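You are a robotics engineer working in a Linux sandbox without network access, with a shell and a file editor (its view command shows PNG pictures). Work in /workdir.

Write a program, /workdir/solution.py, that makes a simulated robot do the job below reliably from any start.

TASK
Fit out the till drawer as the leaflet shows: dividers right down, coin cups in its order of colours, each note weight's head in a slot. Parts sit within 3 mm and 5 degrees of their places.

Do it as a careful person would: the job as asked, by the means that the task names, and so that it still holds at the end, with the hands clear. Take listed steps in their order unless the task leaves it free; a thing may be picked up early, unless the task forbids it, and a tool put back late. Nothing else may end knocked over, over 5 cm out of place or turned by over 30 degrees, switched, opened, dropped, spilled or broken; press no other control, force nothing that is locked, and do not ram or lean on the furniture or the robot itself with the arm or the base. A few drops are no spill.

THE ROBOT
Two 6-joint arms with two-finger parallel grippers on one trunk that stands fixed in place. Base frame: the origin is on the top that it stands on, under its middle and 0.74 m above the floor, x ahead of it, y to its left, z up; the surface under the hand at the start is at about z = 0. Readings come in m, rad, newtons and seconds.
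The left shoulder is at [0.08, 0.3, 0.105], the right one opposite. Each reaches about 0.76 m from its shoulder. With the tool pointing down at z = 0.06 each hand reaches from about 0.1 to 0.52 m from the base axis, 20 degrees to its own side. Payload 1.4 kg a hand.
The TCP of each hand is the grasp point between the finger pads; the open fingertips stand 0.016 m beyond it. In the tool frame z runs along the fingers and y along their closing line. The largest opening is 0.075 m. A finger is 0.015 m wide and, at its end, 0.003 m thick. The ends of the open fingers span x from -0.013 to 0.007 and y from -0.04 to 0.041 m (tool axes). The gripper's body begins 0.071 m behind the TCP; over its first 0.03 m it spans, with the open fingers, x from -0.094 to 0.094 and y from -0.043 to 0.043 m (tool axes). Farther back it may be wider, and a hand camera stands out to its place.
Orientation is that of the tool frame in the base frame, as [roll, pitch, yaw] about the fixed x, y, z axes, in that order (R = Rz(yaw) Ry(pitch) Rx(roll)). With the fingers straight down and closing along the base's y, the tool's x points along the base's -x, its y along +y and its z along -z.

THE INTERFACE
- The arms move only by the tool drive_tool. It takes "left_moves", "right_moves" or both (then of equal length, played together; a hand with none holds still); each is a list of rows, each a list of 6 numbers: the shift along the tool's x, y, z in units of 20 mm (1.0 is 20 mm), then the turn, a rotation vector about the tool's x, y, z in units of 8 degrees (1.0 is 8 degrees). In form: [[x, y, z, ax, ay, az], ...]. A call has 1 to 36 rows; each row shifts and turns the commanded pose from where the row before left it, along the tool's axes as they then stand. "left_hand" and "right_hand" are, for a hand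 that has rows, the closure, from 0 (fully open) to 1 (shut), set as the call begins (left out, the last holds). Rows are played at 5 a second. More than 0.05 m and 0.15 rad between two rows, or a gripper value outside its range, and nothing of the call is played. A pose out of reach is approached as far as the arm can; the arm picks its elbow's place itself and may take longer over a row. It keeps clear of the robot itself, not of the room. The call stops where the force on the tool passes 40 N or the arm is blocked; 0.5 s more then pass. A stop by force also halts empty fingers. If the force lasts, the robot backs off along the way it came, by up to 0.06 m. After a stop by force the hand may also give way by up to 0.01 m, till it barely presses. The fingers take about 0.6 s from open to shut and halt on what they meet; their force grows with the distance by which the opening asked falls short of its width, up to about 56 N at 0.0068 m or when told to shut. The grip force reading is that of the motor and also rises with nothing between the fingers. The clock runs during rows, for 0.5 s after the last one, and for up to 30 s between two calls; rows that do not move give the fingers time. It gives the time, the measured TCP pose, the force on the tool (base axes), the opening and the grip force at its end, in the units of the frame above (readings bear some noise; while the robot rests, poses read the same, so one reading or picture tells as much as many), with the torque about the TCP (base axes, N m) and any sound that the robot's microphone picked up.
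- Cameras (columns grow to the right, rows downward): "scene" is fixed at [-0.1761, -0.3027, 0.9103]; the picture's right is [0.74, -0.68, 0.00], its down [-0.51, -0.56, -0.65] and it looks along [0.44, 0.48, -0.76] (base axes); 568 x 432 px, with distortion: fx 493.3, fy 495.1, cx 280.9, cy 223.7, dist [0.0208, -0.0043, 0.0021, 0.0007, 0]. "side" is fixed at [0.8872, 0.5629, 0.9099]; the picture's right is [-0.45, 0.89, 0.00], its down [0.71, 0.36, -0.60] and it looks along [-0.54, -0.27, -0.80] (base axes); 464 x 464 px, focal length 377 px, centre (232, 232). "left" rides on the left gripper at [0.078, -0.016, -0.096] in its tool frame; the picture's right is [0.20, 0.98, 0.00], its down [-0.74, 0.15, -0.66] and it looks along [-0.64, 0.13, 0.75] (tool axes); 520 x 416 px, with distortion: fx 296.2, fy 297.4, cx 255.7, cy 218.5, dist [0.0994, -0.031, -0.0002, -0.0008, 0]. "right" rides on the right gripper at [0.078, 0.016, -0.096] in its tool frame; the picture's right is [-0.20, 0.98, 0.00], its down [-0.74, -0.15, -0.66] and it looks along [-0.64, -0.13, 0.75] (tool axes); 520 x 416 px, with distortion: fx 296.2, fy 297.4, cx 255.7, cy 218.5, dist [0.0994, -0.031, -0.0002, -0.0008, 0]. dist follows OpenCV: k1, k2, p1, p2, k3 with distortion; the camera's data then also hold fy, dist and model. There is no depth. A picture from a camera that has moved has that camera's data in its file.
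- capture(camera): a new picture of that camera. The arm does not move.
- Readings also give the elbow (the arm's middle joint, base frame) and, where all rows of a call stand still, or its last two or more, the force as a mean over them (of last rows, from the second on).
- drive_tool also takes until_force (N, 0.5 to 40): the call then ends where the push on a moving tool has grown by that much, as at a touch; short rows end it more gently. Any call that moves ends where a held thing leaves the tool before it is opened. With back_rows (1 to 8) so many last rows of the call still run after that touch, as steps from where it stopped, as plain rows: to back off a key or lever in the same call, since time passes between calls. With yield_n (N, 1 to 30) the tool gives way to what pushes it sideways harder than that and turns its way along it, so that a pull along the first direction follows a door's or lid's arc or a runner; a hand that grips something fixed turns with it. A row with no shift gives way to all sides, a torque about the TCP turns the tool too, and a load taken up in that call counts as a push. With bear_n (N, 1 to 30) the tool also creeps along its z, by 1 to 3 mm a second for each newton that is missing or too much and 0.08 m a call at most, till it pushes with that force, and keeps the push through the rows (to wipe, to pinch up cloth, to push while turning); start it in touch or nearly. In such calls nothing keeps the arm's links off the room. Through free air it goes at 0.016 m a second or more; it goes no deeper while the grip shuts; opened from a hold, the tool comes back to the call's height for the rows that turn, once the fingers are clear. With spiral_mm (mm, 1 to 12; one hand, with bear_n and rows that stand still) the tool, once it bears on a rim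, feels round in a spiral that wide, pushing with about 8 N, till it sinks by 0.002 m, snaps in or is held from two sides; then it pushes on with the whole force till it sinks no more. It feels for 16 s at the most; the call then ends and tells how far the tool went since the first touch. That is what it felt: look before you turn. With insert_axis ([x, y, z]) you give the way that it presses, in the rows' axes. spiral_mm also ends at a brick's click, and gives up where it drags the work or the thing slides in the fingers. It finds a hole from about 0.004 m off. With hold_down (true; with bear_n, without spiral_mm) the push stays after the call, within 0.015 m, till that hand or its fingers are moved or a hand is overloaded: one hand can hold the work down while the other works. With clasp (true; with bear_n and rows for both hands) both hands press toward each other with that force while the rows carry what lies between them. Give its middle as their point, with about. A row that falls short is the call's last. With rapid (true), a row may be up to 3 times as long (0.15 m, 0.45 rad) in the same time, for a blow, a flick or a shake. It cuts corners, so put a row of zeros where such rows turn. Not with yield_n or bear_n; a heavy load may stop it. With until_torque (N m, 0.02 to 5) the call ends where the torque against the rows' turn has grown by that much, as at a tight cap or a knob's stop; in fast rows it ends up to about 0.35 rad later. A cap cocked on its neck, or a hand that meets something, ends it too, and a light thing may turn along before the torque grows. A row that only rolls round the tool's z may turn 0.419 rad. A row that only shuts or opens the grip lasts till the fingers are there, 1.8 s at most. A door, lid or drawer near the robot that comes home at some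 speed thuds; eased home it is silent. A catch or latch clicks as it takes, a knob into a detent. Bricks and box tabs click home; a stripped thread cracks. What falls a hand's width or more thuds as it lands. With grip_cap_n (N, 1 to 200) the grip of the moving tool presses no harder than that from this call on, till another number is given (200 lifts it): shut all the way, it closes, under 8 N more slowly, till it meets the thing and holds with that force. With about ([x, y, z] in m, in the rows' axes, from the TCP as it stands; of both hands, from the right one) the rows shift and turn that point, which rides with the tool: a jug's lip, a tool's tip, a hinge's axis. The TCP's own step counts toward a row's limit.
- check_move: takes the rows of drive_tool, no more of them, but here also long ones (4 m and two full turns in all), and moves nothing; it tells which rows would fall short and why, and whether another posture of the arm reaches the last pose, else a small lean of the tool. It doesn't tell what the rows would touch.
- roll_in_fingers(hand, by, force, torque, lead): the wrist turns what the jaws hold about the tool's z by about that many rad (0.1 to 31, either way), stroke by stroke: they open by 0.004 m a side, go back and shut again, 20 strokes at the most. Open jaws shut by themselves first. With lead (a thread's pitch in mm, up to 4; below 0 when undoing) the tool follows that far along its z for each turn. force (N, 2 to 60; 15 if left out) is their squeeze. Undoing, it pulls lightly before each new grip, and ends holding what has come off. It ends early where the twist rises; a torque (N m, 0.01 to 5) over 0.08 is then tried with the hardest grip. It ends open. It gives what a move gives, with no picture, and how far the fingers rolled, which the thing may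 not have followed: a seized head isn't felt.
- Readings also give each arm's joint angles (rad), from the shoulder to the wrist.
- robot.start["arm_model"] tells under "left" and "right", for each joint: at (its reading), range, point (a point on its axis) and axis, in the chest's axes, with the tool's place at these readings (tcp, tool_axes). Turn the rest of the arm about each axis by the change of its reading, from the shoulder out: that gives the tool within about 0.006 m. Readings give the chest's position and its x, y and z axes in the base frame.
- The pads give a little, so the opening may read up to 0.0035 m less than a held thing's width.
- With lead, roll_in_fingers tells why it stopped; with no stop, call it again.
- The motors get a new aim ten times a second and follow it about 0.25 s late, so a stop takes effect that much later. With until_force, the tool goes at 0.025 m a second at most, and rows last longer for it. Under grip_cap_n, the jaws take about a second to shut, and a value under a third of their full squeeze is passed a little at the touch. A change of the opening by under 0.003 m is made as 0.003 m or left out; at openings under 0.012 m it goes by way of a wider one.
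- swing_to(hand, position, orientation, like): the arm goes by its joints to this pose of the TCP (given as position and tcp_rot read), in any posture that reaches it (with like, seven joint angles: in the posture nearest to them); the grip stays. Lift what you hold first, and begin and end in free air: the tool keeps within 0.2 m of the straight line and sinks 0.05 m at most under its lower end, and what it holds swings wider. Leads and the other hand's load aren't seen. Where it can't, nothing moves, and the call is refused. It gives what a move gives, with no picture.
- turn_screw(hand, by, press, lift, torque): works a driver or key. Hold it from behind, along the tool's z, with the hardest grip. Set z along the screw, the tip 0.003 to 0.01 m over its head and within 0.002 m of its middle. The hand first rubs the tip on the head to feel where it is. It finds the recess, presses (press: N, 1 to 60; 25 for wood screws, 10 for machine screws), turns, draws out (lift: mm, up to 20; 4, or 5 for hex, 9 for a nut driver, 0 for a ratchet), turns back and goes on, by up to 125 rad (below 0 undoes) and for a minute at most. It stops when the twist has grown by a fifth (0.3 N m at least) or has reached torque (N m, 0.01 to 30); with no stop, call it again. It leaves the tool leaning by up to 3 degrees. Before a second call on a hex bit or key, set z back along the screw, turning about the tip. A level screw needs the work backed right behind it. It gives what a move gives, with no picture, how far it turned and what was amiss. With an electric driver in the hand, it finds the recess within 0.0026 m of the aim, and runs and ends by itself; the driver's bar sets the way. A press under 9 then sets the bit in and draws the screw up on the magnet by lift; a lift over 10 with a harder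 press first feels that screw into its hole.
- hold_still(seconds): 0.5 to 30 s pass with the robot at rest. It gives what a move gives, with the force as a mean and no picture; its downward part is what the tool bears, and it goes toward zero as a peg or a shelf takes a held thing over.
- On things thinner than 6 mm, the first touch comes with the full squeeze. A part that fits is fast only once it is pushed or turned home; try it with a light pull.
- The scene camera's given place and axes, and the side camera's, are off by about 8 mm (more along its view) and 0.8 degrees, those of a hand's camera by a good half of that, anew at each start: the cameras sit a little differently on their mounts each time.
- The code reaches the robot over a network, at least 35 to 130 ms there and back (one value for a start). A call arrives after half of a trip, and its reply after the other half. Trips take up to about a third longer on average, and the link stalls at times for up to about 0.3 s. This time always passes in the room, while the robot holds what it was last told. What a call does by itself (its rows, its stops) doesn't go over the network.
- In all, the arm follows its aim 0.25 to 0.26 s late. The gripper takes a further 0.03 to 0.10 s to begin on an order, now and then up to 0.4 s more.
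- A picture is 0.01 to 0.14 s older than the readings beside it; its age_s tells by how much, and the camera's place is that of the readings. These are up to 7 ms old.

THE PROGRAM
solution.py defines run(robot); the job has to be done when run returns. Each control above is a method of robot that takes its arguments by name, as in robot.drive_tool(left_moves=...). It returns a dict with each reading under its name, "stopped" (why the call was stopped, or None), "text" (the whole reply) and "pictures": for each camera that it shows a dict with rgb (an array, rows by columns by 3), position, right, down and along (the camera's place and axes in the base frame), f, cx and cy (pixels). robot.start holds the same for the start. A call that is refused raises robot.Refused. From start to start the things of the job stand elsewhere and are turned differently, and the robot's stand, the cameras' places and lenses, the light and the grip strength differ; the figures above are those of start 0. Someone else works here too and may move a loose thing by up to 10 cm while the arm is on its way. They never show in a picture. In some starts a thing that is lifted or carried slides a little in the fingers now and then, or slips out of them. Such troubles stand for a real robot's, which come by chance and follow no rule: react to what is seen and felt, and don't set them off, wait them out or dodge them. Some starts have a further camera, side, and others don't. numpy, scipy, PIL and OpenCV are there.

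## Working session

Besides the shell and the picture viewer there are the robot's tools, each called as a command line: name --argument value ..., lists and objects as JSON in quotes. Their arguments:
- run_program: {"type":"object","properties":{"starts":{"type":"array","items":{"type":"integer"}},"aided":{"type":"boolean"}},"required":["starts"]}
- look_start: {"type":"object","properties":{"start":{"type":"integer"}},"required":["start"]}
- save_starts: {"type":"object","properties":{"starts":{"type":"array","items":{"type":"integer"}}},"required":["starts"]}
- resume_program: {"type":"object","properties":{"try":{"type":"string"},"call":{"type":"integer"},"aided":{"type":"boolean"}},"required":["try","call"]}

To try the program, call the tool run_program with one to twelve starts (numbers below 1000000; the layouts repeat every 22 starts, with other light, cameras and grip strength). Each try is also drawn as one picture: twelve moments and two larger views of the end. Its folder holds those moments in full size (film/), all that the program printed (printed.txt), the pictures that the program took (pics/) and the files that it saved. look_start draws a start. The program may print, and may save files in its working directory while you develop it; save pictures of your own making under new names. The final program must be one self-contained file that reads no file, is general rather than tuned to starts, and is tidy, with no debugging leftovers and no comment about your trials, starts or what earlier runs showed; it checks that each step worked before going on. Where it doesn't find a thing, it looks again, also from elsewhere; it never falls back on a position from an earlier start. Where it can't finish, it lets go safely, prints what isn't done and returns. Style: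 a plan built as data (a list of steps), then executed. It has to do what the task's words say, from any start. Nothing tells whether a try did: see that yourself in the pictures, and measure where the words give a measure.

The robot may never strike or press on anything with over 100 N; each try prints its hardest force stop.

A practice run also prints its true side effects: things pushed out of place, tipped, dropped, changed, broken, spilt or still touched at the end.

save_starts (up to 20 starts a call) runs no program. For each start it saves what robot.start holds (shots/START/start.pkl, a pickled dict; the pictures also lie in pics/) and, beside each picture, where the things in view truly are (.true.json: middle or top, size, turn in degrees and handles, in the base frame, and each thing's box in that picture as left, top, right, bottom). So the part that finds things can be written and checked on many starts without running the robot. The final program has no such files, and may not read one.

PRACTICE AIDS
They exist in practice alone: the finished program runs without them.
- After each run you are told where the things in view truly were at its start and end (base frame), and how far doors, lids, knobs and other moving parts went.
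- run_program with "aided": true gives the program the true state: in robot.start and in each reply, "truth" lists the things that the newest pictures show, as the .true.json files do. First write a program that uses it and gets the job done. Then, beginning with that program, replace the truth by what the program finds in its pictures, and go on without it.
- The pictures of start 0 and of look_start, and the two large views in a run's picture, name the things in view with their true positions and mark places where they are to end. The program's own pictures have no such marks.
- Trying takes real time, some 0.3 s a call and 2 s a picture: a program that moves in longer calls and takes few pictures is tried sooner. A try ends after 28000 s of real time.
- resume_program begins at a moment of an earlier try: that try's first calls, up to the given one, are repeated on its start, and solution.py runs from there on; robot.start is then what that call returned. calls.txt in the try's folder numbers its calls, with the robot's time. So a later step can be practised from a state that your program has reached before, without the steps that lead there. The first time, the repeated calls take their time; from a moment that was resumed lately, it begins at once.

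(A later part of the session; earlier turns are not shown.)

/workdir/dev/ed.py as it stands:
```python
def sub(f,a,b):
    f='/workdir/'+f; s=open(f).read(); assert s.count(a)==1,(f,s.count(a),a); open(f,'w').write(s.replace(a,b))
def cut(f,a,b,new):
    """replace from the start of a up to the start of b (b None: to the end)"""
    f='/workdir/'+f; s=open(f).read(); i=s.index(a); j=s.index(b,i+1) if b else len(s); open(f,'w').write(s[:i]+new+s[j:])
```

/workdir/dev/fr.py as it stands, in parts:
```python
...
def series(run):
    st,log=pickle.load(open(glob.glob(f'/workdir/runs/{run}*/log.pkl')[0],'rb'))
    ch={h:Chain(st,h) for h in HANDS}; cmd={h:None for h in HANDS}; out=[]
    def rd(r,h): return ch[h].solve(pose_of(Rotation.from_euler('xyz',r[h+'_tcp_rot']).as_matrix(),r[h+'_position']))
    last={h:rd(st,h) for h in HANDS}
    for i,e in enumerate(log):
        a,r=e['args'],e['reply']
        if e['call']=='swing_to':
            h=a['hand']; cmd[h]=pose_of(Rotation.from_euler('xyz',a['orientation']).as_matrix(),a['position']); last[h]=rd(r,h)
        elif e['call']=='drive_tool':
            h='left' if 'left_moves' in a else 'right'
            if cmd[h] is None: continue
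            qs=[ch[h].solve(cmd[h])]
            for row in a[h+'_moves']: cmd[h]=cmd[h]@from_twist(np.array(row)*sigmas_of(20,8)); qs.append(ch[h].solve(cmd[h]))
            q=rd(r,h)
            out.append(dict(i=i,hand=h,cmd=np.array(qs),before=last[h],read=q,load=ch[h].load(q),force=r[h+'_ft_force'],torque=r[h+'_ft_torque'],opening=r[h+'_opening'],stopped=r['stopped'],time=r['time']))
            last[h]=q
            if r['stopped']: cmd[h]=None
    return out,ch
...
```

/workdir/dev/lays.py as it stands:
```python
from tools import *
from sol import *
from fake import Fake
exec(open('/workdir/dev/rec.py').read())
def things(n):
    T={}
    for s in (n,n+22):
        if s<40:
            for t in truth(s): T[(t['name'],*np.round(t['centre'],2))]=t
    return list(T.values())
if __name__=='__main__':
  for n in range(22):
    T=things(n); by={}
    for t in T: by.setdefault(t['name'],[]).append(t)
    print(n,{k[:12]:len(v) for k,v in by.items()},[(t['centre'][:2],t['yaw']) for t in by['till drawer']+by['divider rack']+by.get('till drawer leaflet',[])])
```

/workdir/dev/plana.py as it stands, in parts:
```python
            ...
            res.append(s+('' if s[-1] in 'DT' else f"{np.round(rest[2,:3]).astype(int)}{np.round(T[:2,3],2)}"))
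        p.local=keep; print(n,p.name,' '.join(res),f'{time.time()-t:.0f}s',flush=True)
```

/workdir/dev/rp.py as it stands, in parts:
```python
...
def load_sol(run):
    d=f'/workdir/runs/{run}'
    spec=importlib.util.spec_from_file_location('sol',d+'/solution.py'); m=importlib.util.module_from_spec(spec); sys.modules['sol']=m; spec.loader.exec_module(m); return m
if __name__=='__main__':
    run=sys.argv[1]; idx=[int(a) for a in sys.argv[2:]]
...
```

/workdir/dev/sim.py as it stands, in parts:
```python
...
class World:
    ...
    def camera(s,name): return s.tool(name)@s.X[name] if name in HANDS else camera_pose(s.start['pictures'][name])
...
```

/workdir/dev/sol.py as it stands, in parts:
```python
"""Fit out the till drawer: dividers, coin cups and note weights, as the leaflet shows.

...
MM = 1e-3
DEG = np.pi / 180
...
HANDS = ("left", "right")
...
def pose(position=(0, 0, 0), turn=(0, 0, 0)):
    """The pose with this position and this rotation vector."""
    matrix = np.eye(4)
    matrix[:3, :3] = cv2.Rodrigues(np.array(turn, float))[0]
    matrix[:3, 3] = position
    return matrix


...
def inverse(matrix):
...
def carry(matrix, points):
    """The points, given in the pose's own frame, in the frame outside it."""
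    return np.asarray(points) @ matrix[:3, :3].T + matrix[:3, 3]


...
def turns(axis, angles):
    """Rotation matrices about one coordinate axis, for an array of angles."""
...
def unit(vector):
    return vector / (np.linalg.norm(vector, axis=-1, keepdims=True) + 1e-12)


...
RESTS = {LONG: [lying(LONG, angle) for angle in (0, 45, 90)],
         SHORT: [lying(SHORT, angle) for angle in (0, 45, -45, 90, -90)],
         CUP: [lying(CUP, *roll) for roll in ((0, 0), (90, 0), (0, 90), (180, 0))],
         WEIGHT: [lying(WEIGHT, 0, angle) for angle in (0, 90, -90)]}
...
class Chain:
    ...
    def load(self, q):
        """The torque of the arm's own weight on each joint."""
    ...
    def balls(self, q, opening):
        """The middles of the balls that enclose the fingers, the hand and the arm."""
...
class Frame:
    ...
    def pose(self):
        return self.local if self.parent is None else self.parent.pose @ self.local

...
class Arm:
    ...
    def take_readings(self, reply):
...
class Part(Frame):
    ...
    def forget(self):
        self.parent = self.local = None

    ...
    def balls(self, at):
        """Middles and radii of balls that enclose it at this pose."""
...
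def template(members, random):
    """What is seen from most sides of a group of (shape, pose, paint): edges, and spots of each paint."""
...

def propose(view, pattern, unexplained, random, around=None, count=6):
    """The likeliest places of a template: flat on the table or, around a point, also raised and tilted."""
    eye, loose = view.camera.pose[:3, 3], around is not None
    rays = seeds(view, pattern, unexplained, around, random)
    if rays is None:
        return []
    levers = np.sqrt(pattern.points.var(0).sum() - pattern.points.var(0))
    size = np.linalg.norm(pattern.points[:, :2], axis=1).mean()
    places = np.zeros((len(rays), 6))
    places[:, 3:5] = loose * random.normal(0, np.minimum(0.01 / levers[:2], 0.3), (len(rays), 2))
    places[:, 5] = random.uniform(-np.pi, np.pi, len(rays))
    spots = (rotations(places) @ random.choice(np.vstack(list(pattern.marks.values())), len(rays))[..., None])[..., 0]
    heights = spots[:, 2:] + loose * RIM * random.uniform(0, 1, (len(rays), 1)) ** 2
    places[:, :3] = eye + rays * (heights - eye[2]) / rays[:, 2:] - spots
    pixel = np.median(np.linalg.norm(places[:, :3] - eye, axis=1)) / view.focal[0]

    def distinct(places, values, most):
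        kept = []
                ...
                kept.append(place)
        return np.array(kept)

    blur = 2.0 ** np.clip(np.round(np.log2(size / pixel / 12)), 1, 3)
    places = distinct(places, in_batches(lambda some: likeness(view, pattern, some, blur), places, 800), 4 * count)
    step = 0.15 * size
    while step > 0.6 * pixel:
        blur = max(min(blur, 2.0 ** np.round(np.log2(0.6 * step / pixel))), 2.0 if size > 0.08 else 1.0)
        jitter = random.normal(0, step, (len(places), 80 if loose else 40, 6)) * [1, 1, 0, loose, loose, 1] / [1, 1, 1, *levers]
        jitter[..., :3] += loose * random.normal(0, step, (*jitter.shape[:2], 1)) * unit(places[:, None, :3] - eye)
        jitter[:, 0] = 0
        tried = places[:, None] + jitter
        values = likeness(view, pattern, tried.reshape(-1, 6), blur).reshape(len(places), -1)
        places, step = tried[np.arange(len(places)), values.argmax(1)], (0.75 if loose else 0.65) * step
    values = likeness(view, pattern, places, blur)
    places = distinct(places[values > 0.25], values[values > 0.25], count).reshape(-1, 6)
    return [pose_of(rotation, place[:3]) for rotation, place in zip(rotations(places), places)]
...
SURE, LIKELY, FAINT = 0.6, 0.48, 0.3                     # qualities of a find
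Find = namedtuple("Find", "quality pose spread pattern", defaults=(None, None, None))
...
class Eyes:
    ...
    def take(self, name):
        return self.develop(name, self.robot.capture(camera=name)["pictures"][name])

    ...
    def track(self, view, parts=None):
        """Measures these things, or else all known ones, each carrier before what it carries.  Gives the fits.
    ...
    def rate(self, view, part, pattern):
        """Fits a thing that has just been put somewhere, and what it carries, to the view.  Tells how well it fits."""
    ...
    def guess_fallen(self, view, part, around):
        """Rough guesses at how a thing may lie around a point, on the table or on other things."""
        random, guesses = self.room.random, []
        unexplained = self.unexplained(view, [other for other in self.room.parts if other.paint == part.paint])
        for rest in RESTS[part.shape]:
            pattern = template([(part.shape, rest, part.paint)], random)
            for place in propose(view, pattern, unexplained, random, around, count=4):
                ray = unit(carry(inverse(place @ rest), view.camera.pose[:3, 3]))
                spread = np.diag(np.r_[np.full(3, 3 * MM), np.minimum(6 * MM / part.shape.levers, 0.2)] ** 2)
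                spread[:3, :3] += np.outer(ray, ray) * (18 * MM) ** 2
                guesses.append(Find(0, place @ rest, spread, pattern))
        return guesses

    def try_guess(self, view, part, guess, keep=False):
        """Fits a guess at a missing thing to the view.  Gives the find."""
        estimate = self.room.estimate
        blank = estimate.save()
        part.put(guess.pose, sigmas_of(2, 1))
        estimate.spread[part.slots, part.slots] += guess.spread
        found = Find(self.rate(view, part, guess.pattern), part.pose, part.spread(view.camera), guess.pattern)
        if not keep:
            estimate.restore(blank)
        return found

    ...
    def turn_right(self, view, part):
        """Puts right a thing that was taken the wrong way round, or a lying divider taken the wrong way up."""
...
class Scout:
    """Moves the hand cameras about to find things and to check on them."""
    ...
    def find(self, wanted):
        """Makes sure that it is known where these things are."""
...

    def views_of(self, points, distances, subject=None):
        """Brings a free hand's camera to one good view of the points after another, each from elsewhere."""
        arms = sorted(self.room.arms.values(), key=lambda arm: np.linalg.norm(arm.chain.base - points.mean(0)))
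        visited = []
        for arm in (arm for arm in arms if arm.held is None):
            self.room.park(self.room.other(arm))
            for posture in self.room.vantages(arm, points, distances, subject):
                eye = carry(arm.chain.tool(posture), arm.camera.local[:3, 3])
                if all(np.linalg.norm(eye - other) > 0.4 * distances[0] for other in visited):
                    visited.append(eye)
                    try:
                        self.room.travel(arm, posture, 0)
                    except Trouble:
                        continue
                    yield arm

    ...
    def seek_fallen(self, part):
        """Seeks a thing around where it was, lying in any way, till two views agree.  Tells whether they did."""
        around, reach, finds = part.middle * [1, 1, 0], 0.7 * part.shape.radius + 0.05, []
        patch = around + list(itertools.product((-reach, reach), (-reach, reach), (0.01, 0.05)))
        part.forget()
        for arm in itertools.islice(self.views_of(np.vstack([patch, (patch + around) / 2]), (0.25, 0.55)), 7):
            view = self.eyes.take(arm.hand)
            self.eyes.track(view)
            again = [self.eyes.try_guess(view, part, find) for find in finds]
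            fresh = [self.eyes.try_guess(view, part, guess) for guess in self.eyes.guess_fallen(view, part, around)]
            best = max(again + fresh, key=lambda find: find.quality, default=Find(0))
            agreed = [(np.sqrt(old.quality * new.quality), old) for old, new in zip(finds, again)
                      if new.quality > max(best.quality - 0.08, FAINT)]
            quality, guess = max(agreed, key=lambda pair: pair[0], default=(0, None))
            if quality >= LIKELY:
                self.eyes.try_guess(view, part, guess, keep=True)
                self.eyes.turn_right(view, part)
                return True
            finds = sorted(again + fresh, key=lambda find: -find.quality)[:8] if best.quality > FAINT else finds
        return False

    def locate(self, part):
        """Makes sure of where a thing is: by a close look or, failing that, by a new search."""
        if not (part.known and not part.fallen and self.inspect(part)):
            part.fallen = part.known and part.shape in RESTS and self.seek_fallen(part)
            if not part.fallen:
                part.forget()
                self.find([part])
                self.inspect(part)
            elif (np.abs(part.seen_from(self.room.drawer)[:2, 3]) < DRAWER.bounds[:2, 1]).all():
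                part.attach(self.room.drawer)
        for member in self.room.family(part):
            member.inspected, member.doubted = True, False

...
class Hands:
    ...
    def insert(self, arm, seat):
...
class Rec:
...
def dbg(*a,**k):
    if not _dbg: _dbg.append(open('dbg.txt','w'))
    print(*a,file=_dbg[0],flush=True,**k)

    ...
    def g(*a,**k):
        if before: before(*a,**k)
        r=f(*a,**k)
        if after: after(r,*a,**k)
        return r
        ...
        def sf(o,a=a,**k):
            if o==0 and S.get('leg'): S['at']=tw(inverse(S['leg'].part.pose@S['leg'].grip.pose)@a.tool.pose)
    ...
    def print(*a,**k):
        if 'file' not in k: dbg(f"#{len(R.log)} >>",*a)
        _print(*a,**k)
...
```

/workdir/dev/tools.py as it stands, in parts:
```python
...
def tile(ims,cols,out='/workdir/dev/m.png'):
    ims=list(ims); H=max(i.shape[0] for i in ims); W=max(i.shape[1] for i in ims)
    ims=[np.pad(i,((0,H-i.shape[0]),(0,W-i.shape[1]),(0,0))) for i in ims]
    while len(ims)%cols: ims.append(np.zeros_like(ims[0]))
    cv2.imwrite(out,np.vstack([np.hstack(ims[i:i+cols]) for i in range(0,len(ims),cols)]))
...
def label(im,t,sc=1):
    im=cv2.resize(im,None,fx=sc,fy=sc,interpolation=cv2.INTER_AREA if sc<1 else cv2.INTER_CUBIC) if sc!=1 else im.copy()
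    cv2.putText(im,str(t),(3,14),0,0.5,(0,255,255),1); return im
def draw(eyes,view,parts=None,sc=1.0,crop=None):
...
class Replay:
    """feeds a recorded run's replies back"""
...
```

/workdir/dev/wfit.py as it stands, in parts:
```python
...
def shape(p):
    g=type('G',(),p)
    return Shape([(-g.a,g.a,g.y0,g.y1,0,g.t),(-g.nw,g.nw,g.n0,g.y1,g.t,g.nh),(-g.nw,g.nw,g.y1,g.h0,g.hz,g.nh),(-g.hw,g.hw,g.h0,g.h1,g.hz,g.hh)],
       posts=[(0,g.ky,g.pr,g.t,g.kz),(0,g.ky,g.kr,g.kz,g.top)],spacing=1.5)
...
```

View /tmp/m16.png

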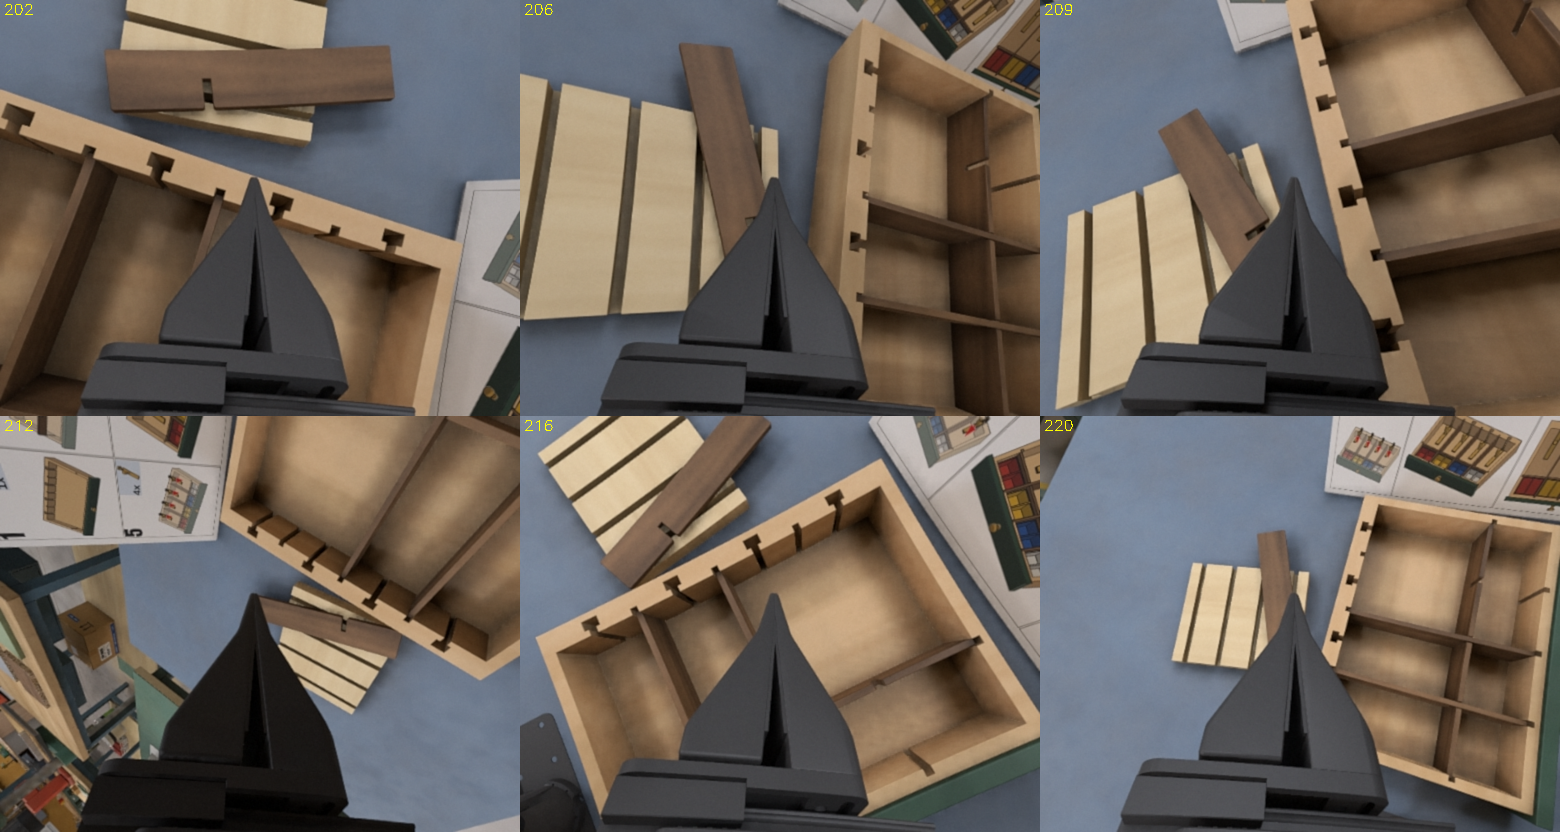

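View /workdir/dev/m.png

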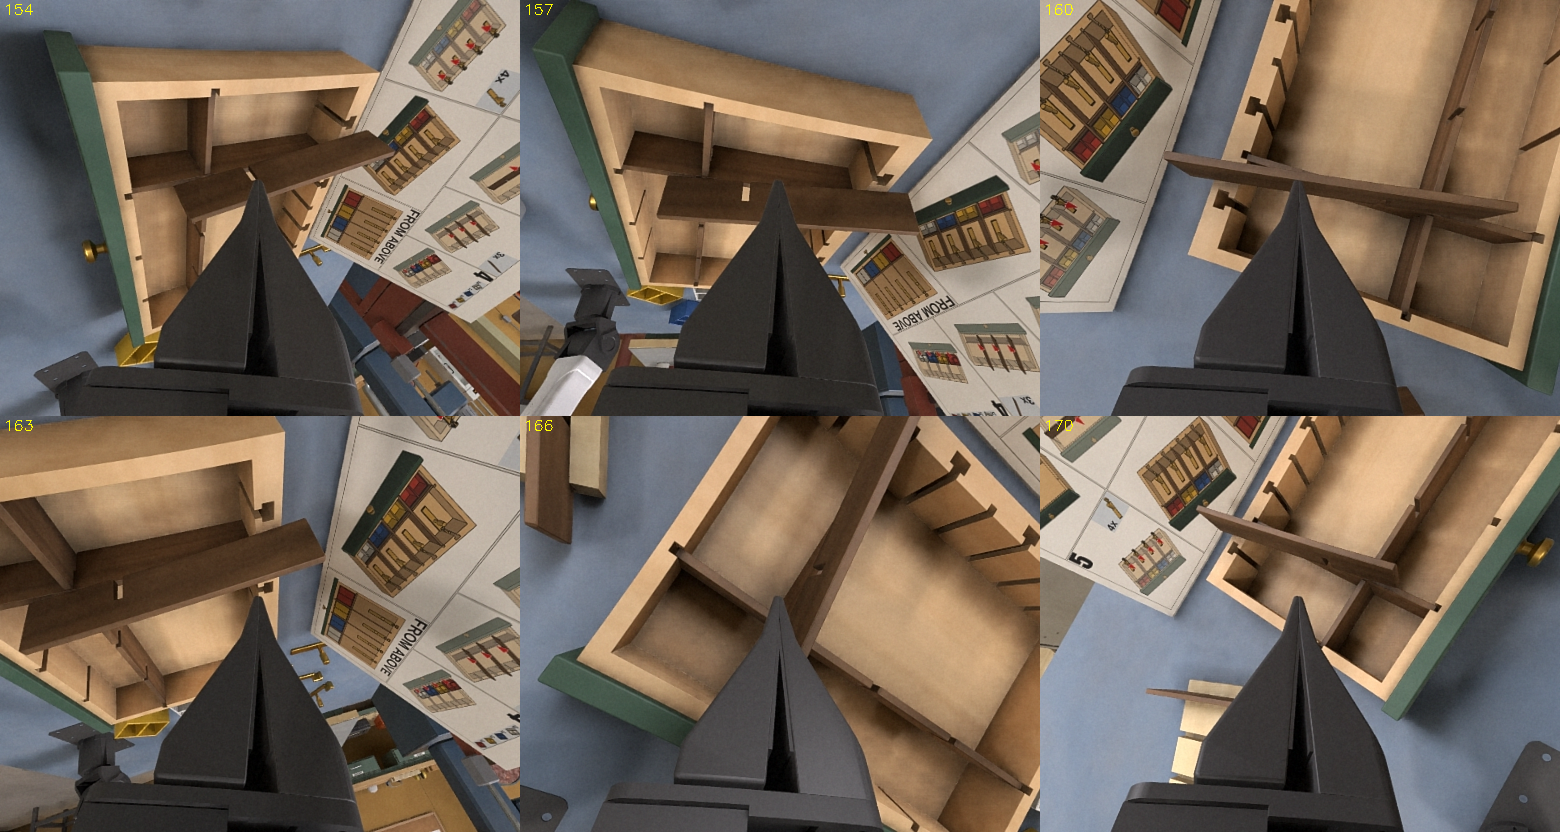

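```bash
cd /workdir; export OMP_NUM_THREADS=1 OPENBLAS_NUM_THREADS=1; cat > dev/freeze.py <<'EOF'
"""freeze.py RUN: replays a run and pickles the Fitter at each seek_fallen into dev/cases/"""
import sys,types; sys.path.insert(0,'/workdir/dev')
from rp import *
def names(sol): return {n:v for n,v in vars(sol).items() if type(v).__name__=='Shape'}
if __name__=='__main__':
  os.makedirs('/workdir/dev/cases',exist_ok=True)
  run=sys.argv[1]; sol=load_sol(run); R=Replay(run); os.makedirs(f'/tmp/fz{run}',exist_ok=True); os.chdir(f'/tmp/fz{run}'); keep=[]; sh={id(v):n for n,v in names(sol).items()}
  last=max([int(l.split()[0][1:]) for l in open(f'/workdir/runs/{run}/dbg.txt') if ' >> ' in l and 'slipped' in l]+[0]); R.upto=min(R.upto,last+3)
  class P(pickle.Pickler):
    def persistent_id(s,o):
        if id(o) in sh: return sh[id(o)]
        if isinstance(o,(sol.Rec,Replay)): return 'robot'
        if isinstance(o,(types.FunctionType,types.MethodType)) and '<locals>' in o.__qualname__: return 'fn'
  F0=sol._Fitter
  def mk(r): F=F0(r); keep.append(F); return F
  sol._Fitter=mk; sol.Rec.save=lambda s:None; sf=sol.Scout.seek_fallen
  def seek(s,part):
    with open(f'/workdir/dev/cases/{run}-{R.i}.pkl','wb') as f: P(f).dump((keep[0],part))
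    print('case',run,R.i,part.name,flush=True); return sf(s,part)
  sol.Scout.seek_fallen=seek
  try: sol.run(R)
  except End: pass
EOF
cat > dev/thaw.py <<'EOF'
"""thaw.py CASE...: runs the current seek_fallen on the recorded views of frozen cases"""
import sys,os; sys.path.insert(0,'/workdir/dev')
from tools import *
import sol; from sol import *
logs={}; ims=[]; V=os.environ.get('V')
def thaw(case):
    run,i=case.split('-')
    if run not in logs: logs.clear(); logs[run]=load(run)
    st,log=logs[run]
    class Rb:
        start=st; Refused=Exception; at=int(i)
        def capture(s,camera): s.at+=1; return log[s.at-1]['reply']
    R=Rb()
    class U(pickle.Unpickler):
        def persistent_load(s,p): return R if p=='robot' else None if p=='fn' else getattr(sol,p)
    F,part=U(open(f'/workdir/dev/cases/{case}.pkl','rb')).load()
    for o in [F,F.room,F.eyes,F.scout,F.hands,*F.room.arms.values()]:
        for k in [k for k,v in vars(o).items() if v is None and hasattr(type(o),k)]: delattr(o,k)
    return F,part,R,log
if __name__=='__main__':
  for case in sys.argv[1:]:
    case=os.path.basename(case).replace('.pkl',''); F,part,R,log=thaw(case); t=time.time(); i0=R.at; near=part.middle; nv=[0]; last=[]
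    ends=[int(l.split('-> #')[1].split()[0]) if '-> #' in l else i0+40 for l in open(f'/workdir/runs/{case.split("-")[0]}/dbg.txt') if l.startswith(f'#{i0} locate')]; end=ends[0] if ends else i0+30
    def views_of(*a,**k):
        while R.at<end:
            e=log[R.at]
            if e['call']=='capture' and e['args']['camera'] in HANDS: nv[0]+=1; yield F.room.arms[e['args']['camera']]; continue
            if e['call']!='capture': F.room.arms[e['args'].get('hand') or ('left' if 'left_moves' in e['args'] else 'right')].take_readings(e['reply'])
            R.at+=1
    F.scout.views_of=views_of
    tg=F.eyes.try_guess
    def try_guess(view,p,g,*a,**k):
        f=tg(view,p,g,*a,**k); last[:]=[view]
        if V and f.quality>.25: print(f'     v{nv[0]} {"old" if g.quality else "new"} q{f.quality:.2f}',np.round(carry(f.pose,p.shape.middle)*1e3),'up',np.round(f.pose[2,:3],2))
        return f
    F.eyes.try_guess=try_guess
    ok=F.scout.seek_fallen(part)
    T=[t for e in log[i0:end] for t in e['reply'].get('truth') or [] if t['name']==('coin cup' if 'cup' in part.name else part.name)]
    s=''
    if ok:
        z=carry(part.pose,part.shape.sharp.points)[:,2]; tr=min(T,key=lambda t:np.linalg.norm(t['centre']-part.middle)); ims.append(label(draw(F.eyes,last[0],[part]),case))
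        s=f"err {np.round((part.middle-tr['centre'])*1e3)} z {z.min()*1e3:.0f}..{z.max()*1e3:.0f} true {np.round(np.array(tr['foot_top_z'])*1e3)} up {np.round(part.pose[2,:3],2)} moved {np.linalg.norm((near-part.middle)[:2])*1e3:.0f}"
    elif last: ims.append(label(draw(F.eyes,last[0],[F.room.drawer]),case+' FAIL'))
    print(case,part.name,ok,f'views {nv[0]}',s,f'{time.time()-t:.0f}s',flush=True)
  if ims: tile(ims,3,os.environ.get('OUT','/workdir/dev/m.png'))
EOF
(python dev/freeze.py 028_start5; python dev/freeze.py 028_start16) > /tmp/f1.txt 2>&1 &
(python dev/freeze.py 028_start10; python dev/freeze.py 028_start13) > /tmp/f2.txt 2>&1 & 
cat > /tmp/e5.py <<'EOF'
import sys; sys.path.insert(0,'/workdir/dev')
from ed import *
sub('src/g_vision.py','''def propose(view, pattern, unexplained, random, around=None, count=6):
    """The likeliest places of a template: flat on the table or, around a point, also raised and tilted."""
''','''def propose(view, pattern, unexplained, random, around=None, tilted=False, count=6):
    """The likeliest places of a template: on the table or, around a point, also raised; level or also tilted."""
''')
sub('src/g_vision.py','places[:, 3:5] = loose * random','places[:, 3:5] = tilted * random')
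sub('src/g_vision.py','[1, 1, 0, loose, loose, 1]','[1, 1, 0, tilted, tilted, 1]')
cut('src/h_eyes.py','        for rest in RESTS[part.shape]:','    def try_guess','''        for rest, tilted in itertools.product(RESTS[part.shape], (False, True)):
            pattern = template([(part.shape, rest, part.paint)], random)
            turning = np.minimum(6 * MM / part.shape.levers, 0.2)
            if not tilted:
                turning = np.maximum(turning * np.abs(rest[2, :3]), 1 * DEG)
            for place in propose(view, pattern, unexplained, random, around, tilted, count=3):
                ray = unit(carry(inverse(place @ rest), view.camera.pose[:3, 3]))
                spread = np.diag(np.r_[np.full(3, 3 * MM), turning] ** 2)
                spread[:3, :3] += np.outer(ray, ray) * (18 * MM) ** 2
                guesses.append(Find(0, place @ rest, spread, pattern))
        return guesses

''')
sub('src/h_eyes.py','''        """Fits a guess at a missing thing to the view.  Gives the find."""''','''        """Fits a guess at a missing thing to the view.  Gives the find; one that lies level counts for more."""''')
sub('src/h_eyes.py','''        found = Find(self.rate(view, part, guess.pattern), part.pose, part.spread(view.camera), guess.pattern)
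''','''        quality = self.rate(view, part, guess.pattern) * (1 if np.abs(part.pose[2, :3]).max() > 0.997 else 0.92)
        found = Find(quality, part.pose, part.spread(view.camera), guess.pattern)
''')
sub('src/j_scout.py','''    def views_of(self, points, distances, subject=None):''','''    def views_of(self, points, distances, subject=None, visited=None):''')
sub('src/j_scout.py','''        visited = []
''','''        visited = [] if visited is None else visited
''')
cut('src/j_scout.py','''        around, reach, finds =''','    def locate','''        last, reach, finds, visited = part.middle * [1, 1, 0], 0.7 * part.shape.radius + 0.06, [], []
        patch = np.array(list(itertools.product((-reach, 0, reach), (-reach, 0, reach), (0.03,))))
        patches = [last, last, *(last + 0.15 * turns(2, np.arange(6) * 2.4)[..., 0])]
        part.forget()
        for _ in range(14):
            if not finds and not patches:
                break
            around = finds[0].pose[:3, 3] if finds else patches.pop(0)
            points = carry(finds[0].pose, part.balls(np.eye(4))[0] * 1.2) if finds else around + patch
            distances = (0.19, 0.45) if finds and part.shape.radius < 0.1 else (0.28, 0.55)
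            arm = next(self.views_of(points, distances, visited=visited), None)
            if arm is None:
                finds = finds[1:]
                continue
            view = self.eyes.take(arm.hand)
            self.eyes.track(view)
            again = [self.eyes.try_guess(view, part, find) for find in finds]
            fresh = [self.eyes.try_guess(view, part, guess) for guess in self.eyes.guess_fallen(view, part, around)]
            ranked = sorted((find for find in again + fresh if find.quality > FAINT), key=lambda find: -find.quality)
            agreed = [(np.sqrt(old.quality * new.quality), old) for old, new in zip(finds, again)
                      if ranked and new.quality > max(ranked[0].quality - 0.08, FAINT)]
            quality, guess = max(agreed, key=lambda pair: pair[0], default=(0, None))
            if quality >= LIKELY:
                self.eyes.try_guess(view, part, guess, keep=True)
                self.eyes.turn_right(view, part)
                return True
            finds = ranked[:8]
        return False

''')
EOF
python /tmp/e5.py; ./build.sh dev/rec.py dev/inst.py dev/fault.py; wait; cat /tmp/f1.txt /tmp/f2.txt
```

```text
the short dividers: the short divider slipped out of the left hand; trying again
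Traceback (most recent call last):
  File "/workdir/dev/freeze.py", line 21, in <module>
    try: sol.run(R)
         ~~~~~~~^^^
  File "/workdir/runs/028_start5/solution.py", line 2318, in run
    try: _run(R)
         ~~~~^^^
  File "/workdir/runs/028_start5/solution.py", line 2203, in run
    persist(step.title, fitter.carry_out, step)
    ~~~~~~~^^^^^^^^^^^^^^^^^^^^^^^^^^^^^^^^^^^^
  File "/workdir/runs/028_start5/solution.py", line 2188, in persist
    return action(*arguments)
  File "/workdir/runs/028_start5/solution.py", line 2166, in carry_out
    self.clear_doubts()
    ~~~~~~~~~~~~~~~~~^^
  File "/workdir/runs/028_start5/solution.py", line 2153, in clear_doubts
    self.scout.locate(part)
    ~~~~~~~~~~~~~~~~~^^^^^^
  File "/workdir/runs/028_start5/solution.py", line 2275, in g
    r=f(*a,**k)
  File "/workdir/runs/028_start5/solution.py", line 1819, in locate
    part.fallen = part.known and part.shape in RESTS and self.seek_fallen(part)
                                                         ~~~~~~~~~~~~~~~~^^^^^^
  File "/workdir/dev/freeze.py", line 18, in seek
    with open(f'/workdir/dev/cases/{run}-{R.i}.pkl','wb') as f: P(f).dump((keep[0],part))
                                                                ~~~~~~~~~^^^^^^^^^^^^^^^^
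_pickle.PicklingError: Can't pickle <class 'sol.Fitter'>: it's not the same object as sol.Fitter
the short dividers: the short divider slipped out of the left hand; trying again
Traceback (most recent call last):
  File "/workdir/dev/freeze.py", line 21, in <module>
    try: sol.run(R)
         ~~~~~~~^^^
  File "/workdir/runs/028_start16/solution.py", line 2318, in run
    try: _run(R)
         ~~~~^^^
  File "/workdir/runs/028_start16/solution.py", line 2203, in run
    persist(step.title, fitter.carry_out, step)
    ~~~~~~~^^^^^^^^^^^^^^^^^^^^^^^^^^^^^^^^^^^^
  File "/workdir/runs/028_start16/solution.py", line 2188, in persist
    return action(*arguments)
  File "/workdir/runs/028_start16/solution.py", line 2166, in carry_out
    self.clear_doubts()
    ~~~~~~~~~~~~~~~~~^^
  File "/workdir/runs/028_start16/solution.py", line 2153, in clear_doubts
    self.scout.locate(part)
    ~~~~~~~~~~~~~~~~~^^^^^^
  File "/workdir/runs/028_start16/solution.py", line 2275, in g
    r=f(*a,**k)
  File "/workdir/runs/028_start16/solution.py", line 1819, in locate
    part.fallen = part.known and part.shape in RESTS and self.seek_fallen(part)
                                                         ~~~~~~~~~~~~~~~~^^^^^^
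  File "/workdir/dev/freeze.py", line 18, in seek
    with open(f'/workdir/dev/cases/{run}-{R.i}.pkl','wb') as f: P(f).dump((keep[0],part))
                                                                ~~~~~~~~~^^^^^^^^^^^^^^^^
_pickle.PicklingError: Can't pickle <class 'sol.Fitter'>: it's not the same object as sol.Fitter
the short dividers: the short divider slipped out of the left hand; trying again
Traceback (most recent call last):
  File "/workdir/dev/freeze.py", line 21, in <module>
    try: sol.run(R)
         ~~~~~~~^^^
  File "/workdir/runs/028_start10/solution.py", line 2318, in run
    try: _run(R)
         ~~~~^^^
  File "/workdir/runs/028_start10/solution.py", line 2203, in run
    persist(step.title, fitter.carry_out, step)
    ~~~~~~~^^^^^^^^^^^^^^^^^^^^^^^^^^^^^^^^^^^^
  File "/workdir/runs/028_start10/solution.py", line 2188, in persist
    return action(*arguments)
  File "/workdir/runs/028_start10/solution.py", line 2166, in carry_out
    self.clear_doubts()
    ~~~~~~~~~~~~~~~~~^^
  File "/workdir/runs/028_start10/solution.py", line 2153, in clear_doubts
    self.scout.locate(part)
    ~~~~~~~~~~~~~~~~~^^^^^^
  File "/workdir/runs/028_start10/solution.py", line 2275, in g
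    r=f(*a,**k)
  File "/workdir/runs/028_start10/solution.py", line 1819, in locate
    part.fallen = part.known and part.shape in RESTS and self.seek_fallen(part)
                                                         ~~~~~~~~~~~~~~~~^^^^^^
  File "/workdir/dev/freeze.py", line 18, in seek
    with open(f'/workdir/dev/cases/{run}-{R.i}.pkl','wb') as f: P(f).dump((keep[0],part))
                                                                ~~~~~~~~~^^^^^^^^^^^^^^^^
_pickle.PicklingError: Can't pickle <class 'sol.Fitter'>: it's not the same object as sol.Fitter
the short dividers: the short divider slipped out of the left hand; trying again
Traceback (most recent call last):
  File "/workdir/dev/freeze.py", line 21, in <module>
    try: sol.run(R)
         ~~~~~~~^^^
  File "/workdir/runs/028_start13/solution.py", line 2318, in run
    try: _run(R)
         ~~~~^^^
  File "/workdir/runs/028_start13/solution.py", line 2203, in run
    persist(step.title, fitter.carry_out, step)
    ~~~~~~~^^^^^^^^^^^^^^^^^^^^^^^^^^^^^^^^^^^^
  File "/workdir/runs/028_start13/solution.py", line 2188, in persist
    return action(*arguments)
  File "/workdir/runs/028_start13/solution.py", line 2166, in carry_out
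    self.clear_doubts()
    ~~~~~~~~~~~~~~~~~^^
  File "/workdir/runs/028_start13/solution.py", line 2153, in clear_doubts
    self.scout.locate(part)
    ~~~~~~~~~~~~~~~~~^^^^^^
  File "/workdir/runs/028_start13/solution.py", line 2275, in g
    r=f(*a,**k)
  File "/workdir/runs/028_start13/solution.py", line 1819, in locate
    part.fallen = part.known and part.shape in RESTS and self.seek_fallen(part)
                                                         ~~~~~~~~~~~~~~~~^^^^^^
  File "/workdir/dev/freeze.py", line 18, in seek
    with open(f'/workdir/dev/cases/{run}-{R.i}.pkl','wb') as f: P(f).dump((keep[0],part))
                                                                ~~~~~~~~~^^^^^^^^^^^^^^^^
_pickle.PicklingError: Can't pickle <class 'sol.Fitter'>: it's not the same object as sol.Fitter
```

```bash
cd /workdir; export OMP_NUM_THREADS=1 OPENBLAS_NUM_THREADS=1; python - <<'EOF'
import sys; sys.path.insert(0,'/workdir/dev')
from ed import *
sub('dev/freeze.py',"  def seek(s,part):\n","  def seek(s,part):\n    sol.Fitter=F0\n")
sub('dev/freeze.py',"R.upto=min(R.upto,last+3)","R.upto=min(R.upto,int(os.environ.get('UPTO',last+3)))")
EOF
(UPTO=806 python dev/freeze.py 028_start5; python dev/freeze.py 028_start16) > /tmp/f1.txt 2>&1 &
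(python dev/freeze.py 028_start10; python dev/freeze.py 028_start13) > /tmp/f2.txt 2>&1; wait; grep -v "trying" /tmp/f1.txt /tmp/f2.txt | tail -n 20
```

```text
/tmp/f1.txt:case 028_start5 152 short divider
/tmp/f1.txt:case 028_start5 286 short divider
/tmp/f1.txt:case 028_start5 411 blue cup
/tmp/f1.txt:case 028_start5 649 note weight
/tmp/f1.txt:case 028_start5 756 note weight
/tmp/f1.txt:case 028_start5 772 note weight
/tmp/f1.txt:case 028_start5 778 note weight
/tmp/f1.txt:case 028_start5 797 note weight
/tmp/f1.txt:case 028_start5 803 note weight
/tmp/f1.txt:case 028_start16 200 short divider
/tmp/f2.txt:case 028_start10 155 short divider
/tmp/f2.txt:case 028_start10 366 white cup
/tmp/f2.txt:case 028_start10 708 note weight
/tmp/f2.txt:case 028_start13 212 short divider
```

```bash
cd /workdir; export OMP_NUM_THREADS=1 OPENBLAS_NUM_THREADS=1; (python dev/thaw.py dev/cases/028_start5-* > /tmp/t1.txt 2>&1 & V=1 OUT=/tmp/m2.png python dev/thaw.py dev/cases/028_start1* > /tmp/t2.txt 2>&1; wait); cat /tmp/t1.txt; grep -v "  v" /tmp/t2.txt; grep -B40 "start16" /tmp/t2.txt | head -n 50
```

```text
028_start5-152 short divider True views 3 err [ 1. -2.  0.] z 55..108 true [ 54. 107.] up [ 0.03 -0.    1.  ] moved 42 12s
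028_start5-286 short divider True views 2 err [-1. -1.  0.] z 53..68 true [53. 68.] up [ 0.04  1.   -0.01] moved 8 9s
028_start5-411 blue cup True views 2 err [-1. -2. -1.] z -2..38 true [ 0. 38.] up [0.01 0.01 1.  ] moved 42 6s
028_start5-649 note weight True views 2 err [ 1.  1. -1.] z -1..14 true [-2. 16.] up [ 1.   -0.01 -0.01] moved 15 4s
028_start5-756 note weight True views 2 err [-1. -1.  0.] z 1..16 true [-2. 16.] up [ 1.    0.   -0.05] moved 4 4s
028_start5-772 note weight True views 2 err [-1. -1.  0.] z 0..16 true [-2. 16.] up [ 1.   -0.01 -0.05] moved 6 4s
028_start5-778 note weight True views 2 err [-1. -0.  0.] z 0..16 true [-2. 16.] up [ 1.   -0.01 -0.03] moved 1 4s
028_start5-797 note weight True views 2 err [-1. -1.  1.] z 0..16 true [-2. 16.] up [ 1.   -0.    0.01] moved 0 4s
028_start5-803 note weight True views 3 err [-1. -2.  2.] z 3..18 true [-2. 16.] up [ 1.    0.   -0.06] moved 4 6s
028_start10-155 short divider True views 2 err [ 5.  1. -4.] z 10..24 true [18. 24.] up [ 0.03 -1.   -0.05] moved 76 8s
028_start10-366 white cup True views 2 err [-0. -1.  0.] z 0..38 true [ 0. 38.] up [ 0. -0.  1.] moved 15 5s
028_start10-708 note weight True views 9 err [ 3. -2. -3.] z -4..15 true [ 0. 42.] up [-0.01  0.01  1.  ] moved 140 18s
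028_start13-212 short divider True views 2 err [-0. -1. -1.] z 53..67 true [54. 69.] up [0.03 1.   0.01] moved 15 8s
028_start16-200 short divider True views 5 err [ 4.  3. -2.] z 16..23 true [18. 24.] up [ 0.   -1.   -0.01] moved 55 20s
     v2 new q0.30 [359. 339.  34.] up [ 0.14 -0.62  0.77]
     v2 new q0.49 [370. 273.   9.] up [0.   0.71 0.71]
     v2 new q0.36 [303. 338.  61.] up [-0.02  0.72  0.69]
     v2 new q0.38 [290. 289.  21.] up [ 0.02 -0.7   0.71]
     v2 new q0.42 [294. 306.  37.] up [ 0.01 -0.77  0.63]
     v2 new q0.50 [291. 289.  41.] up [-0.01 -1.   -0.  ]
     v2 new q0.44 [289. 270.   1.] up [-0.62 -0.78  0.12]
     v2 new q0.42 [293. 291.  18.] up [-0.18 -0.78 -0.6 ]
     v3 new q0.56 [388. 551.  19.] up [0.27 0.96 0.04]
     v3 new q0.43 [417. 279.  22.] up [-0.3  -0.62  0.72]
     v4 old q0.27 [375. 545.  23.] up [0.19 0.98 0.03]
     v4 new q0.39 [360. 493.  53.] up [-0.51  0.55  0.65]
     v4 new q0.43 [347. 487.  54.] up [-0.5   0.56  0.66]
     v4 new q0.32 [299. 483.  12.] up [ 0.75 -0.55  0.36]
     v4 new q0.63 [342. 535.  20.] up [-0.01  1.   -0.02]
     v4 new q0.43 [347. 527.   1.] up [ 0.3   0.6  -0.75]
     v4 new q0.43 [343. 509.  22.] up [-0.35  0.56  0.75]
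     v4 new q0.76 [342. 538.  17.] up [ 0.01 -1.   -0.01]
     v4 new q0.27 [301. 476.  23.] up [ 0.73 -0.55  0.4 ]
     v4 new q0.42 [380. 525.  20.] up [ 0.21 -0.56  0.8 ]
     v5 old q0.76 [342. 536.  19.] up [ 0.   -1.   -0.01]
     v5 old q0.58 [342. 535.  20.] up [-0.    1.   -0.01]
     v5 old q0.26 [349. 488.  54.] up [-0.49  0.55  0.67]
     v5 old q0.41 [347. 526.  -0.] up [ 0.3   0.55 -0.78]
     v5 old q0.42 [342. 508.  23.] up [-0.36  0.55  0.75]
     v5 old q0.35 [379. 521.  23.] up [ 0.22 -0.55  0.81]
     v5 old q0.44 [360. 494.  51.] up [-0.52  0.55  0.65]
     v5 new q0.38 [359. 481.  33.] up [-0.24 -0.8   0.55]
     v5 new q0.35 [352. 514.  27.] up [-0.    0.71  0.71]
     v5 new q0.34 [348. 511.  21.] up [-0.17  0.55  0.82]
     v5 new q0.32 [393. 520.  32.] up [-0.43  0.55  0.72]
     v5 new q0.44 [342. 536.  14.] up [-0.01 -0.73  0.69]
     v5 new q0.29 [385. 551. -17.] up [ 0.44 -0.55  0.71]
     v5 new q0.41 [342. 512.  16.] up [ 0.38 -0.55  0.74]
     v5 new q0.58 [342. 535.  20.] up [-0.    1.   -0.01]
     v5 new q0.76 [342. 535.  20.] up [-0.   -1.   -0.01]
     v5 new q0.59 [340. 535.  20.] up [-0.01 -1.    0.01]
     v5 new q0.35 [349. 516.  14.] up [ 0.09 -0.54 -0.83]
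     v5 new q0.51 [382. 421.   8.] up [-0.08 -0.37 -0.93]
     v5 old q0.76 [342. 536.  19.] up [ 0.   -1.   -0.01]
028_start16-200 short divider True views 5 err [ 4.  3. -2.] z 16..23 true [18. 24.] up [ 0.   -1.   -0.01] moved 55 20s
```

```bash
cd /workdir; export OMP_NUM_THREADS=1 OPENBLAS_NUM_THREADS=1; cat dev/plant.py; cp dev/sol.py /tmp/sol_before.py
```

```text
from lays import *
def truth_room(n,seed=0):
    R=Fake(n); room=Room(R); TT=truth_for(room,things(n)); room.surveyed=True; rg=np.random.default_rng(seed)
    for p in (room.drawer,room.rack,room.leaflet):
        if TT[p]: p.put(TT[p][0],sigmas_of(1,1))
    for ps in (list(room.cups.values()),room.weights):
        for p,T in zip(ps,rg.permutation(TT[ps[0]])): p.put(T,sigmas_of(1,1))
    return R,room
def desc(leg):
    g=leg.grip.pose; spot=carry(g,[0,0,PAD])*1e3
    return f"{leg.arm.hand[0]}{leg.cost:.1f}[{spot[0] if leg.part.shape is not CUP else spot[1]:.0f},{np.arcsin(g[2,0])/DEG:.0f}{'O' if leg.grip.width>0.05 else ''}]"
if __name__=='__main__':
  for n in range(int(sys.argv[1]),22,2):
    R,room=truth_room(n,int(sys.argv[2])); P=Planner(room); out=[]; t=time.time()
    F=flat_pose(0,0,np.pi)
    for stage in ([(room.dividers[0],[LONG_SEAT])],[(d,SHORT_SEATS) for d in room.dividers[1:]],[(c,[s]) for c,s in zip(room.cups.values(),CUP_SEATS)],[(w,WEIGHT_SEATS) for w in room.weights]):
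        taken=[]
        for k in range(12):
            if not stage: break
            legs=[P.next_leg(p,[room.drawer.pose@s@f for s in seats if not any(np.allclose(s[:3,3],u) for u in taken) for f in ([np.eye(4),F] if p.shape in (LONG,CUP) else [np.eye(4)])]) for p,seats in stage]
            legs=[l for l in legs if l]
            if not legs: out.append('FAIL %d'%len(stage)); break
            leg=min(legs,key=lambda l:l.cost); out.append(desc(leg)+(' ' if leg.final else '>')); leg.part.put(leg.place,sigmas_of(1,1))
            if leg.final: taken.append((inverse(room.drawer.pose)@leg.place)[:3,3]); stage=[j for j in stage if j[0] is not leg.part]
        out.append('| ')
    print(n,f'{time.time()-t:.0f}s',''.join(out),flush=True)
```

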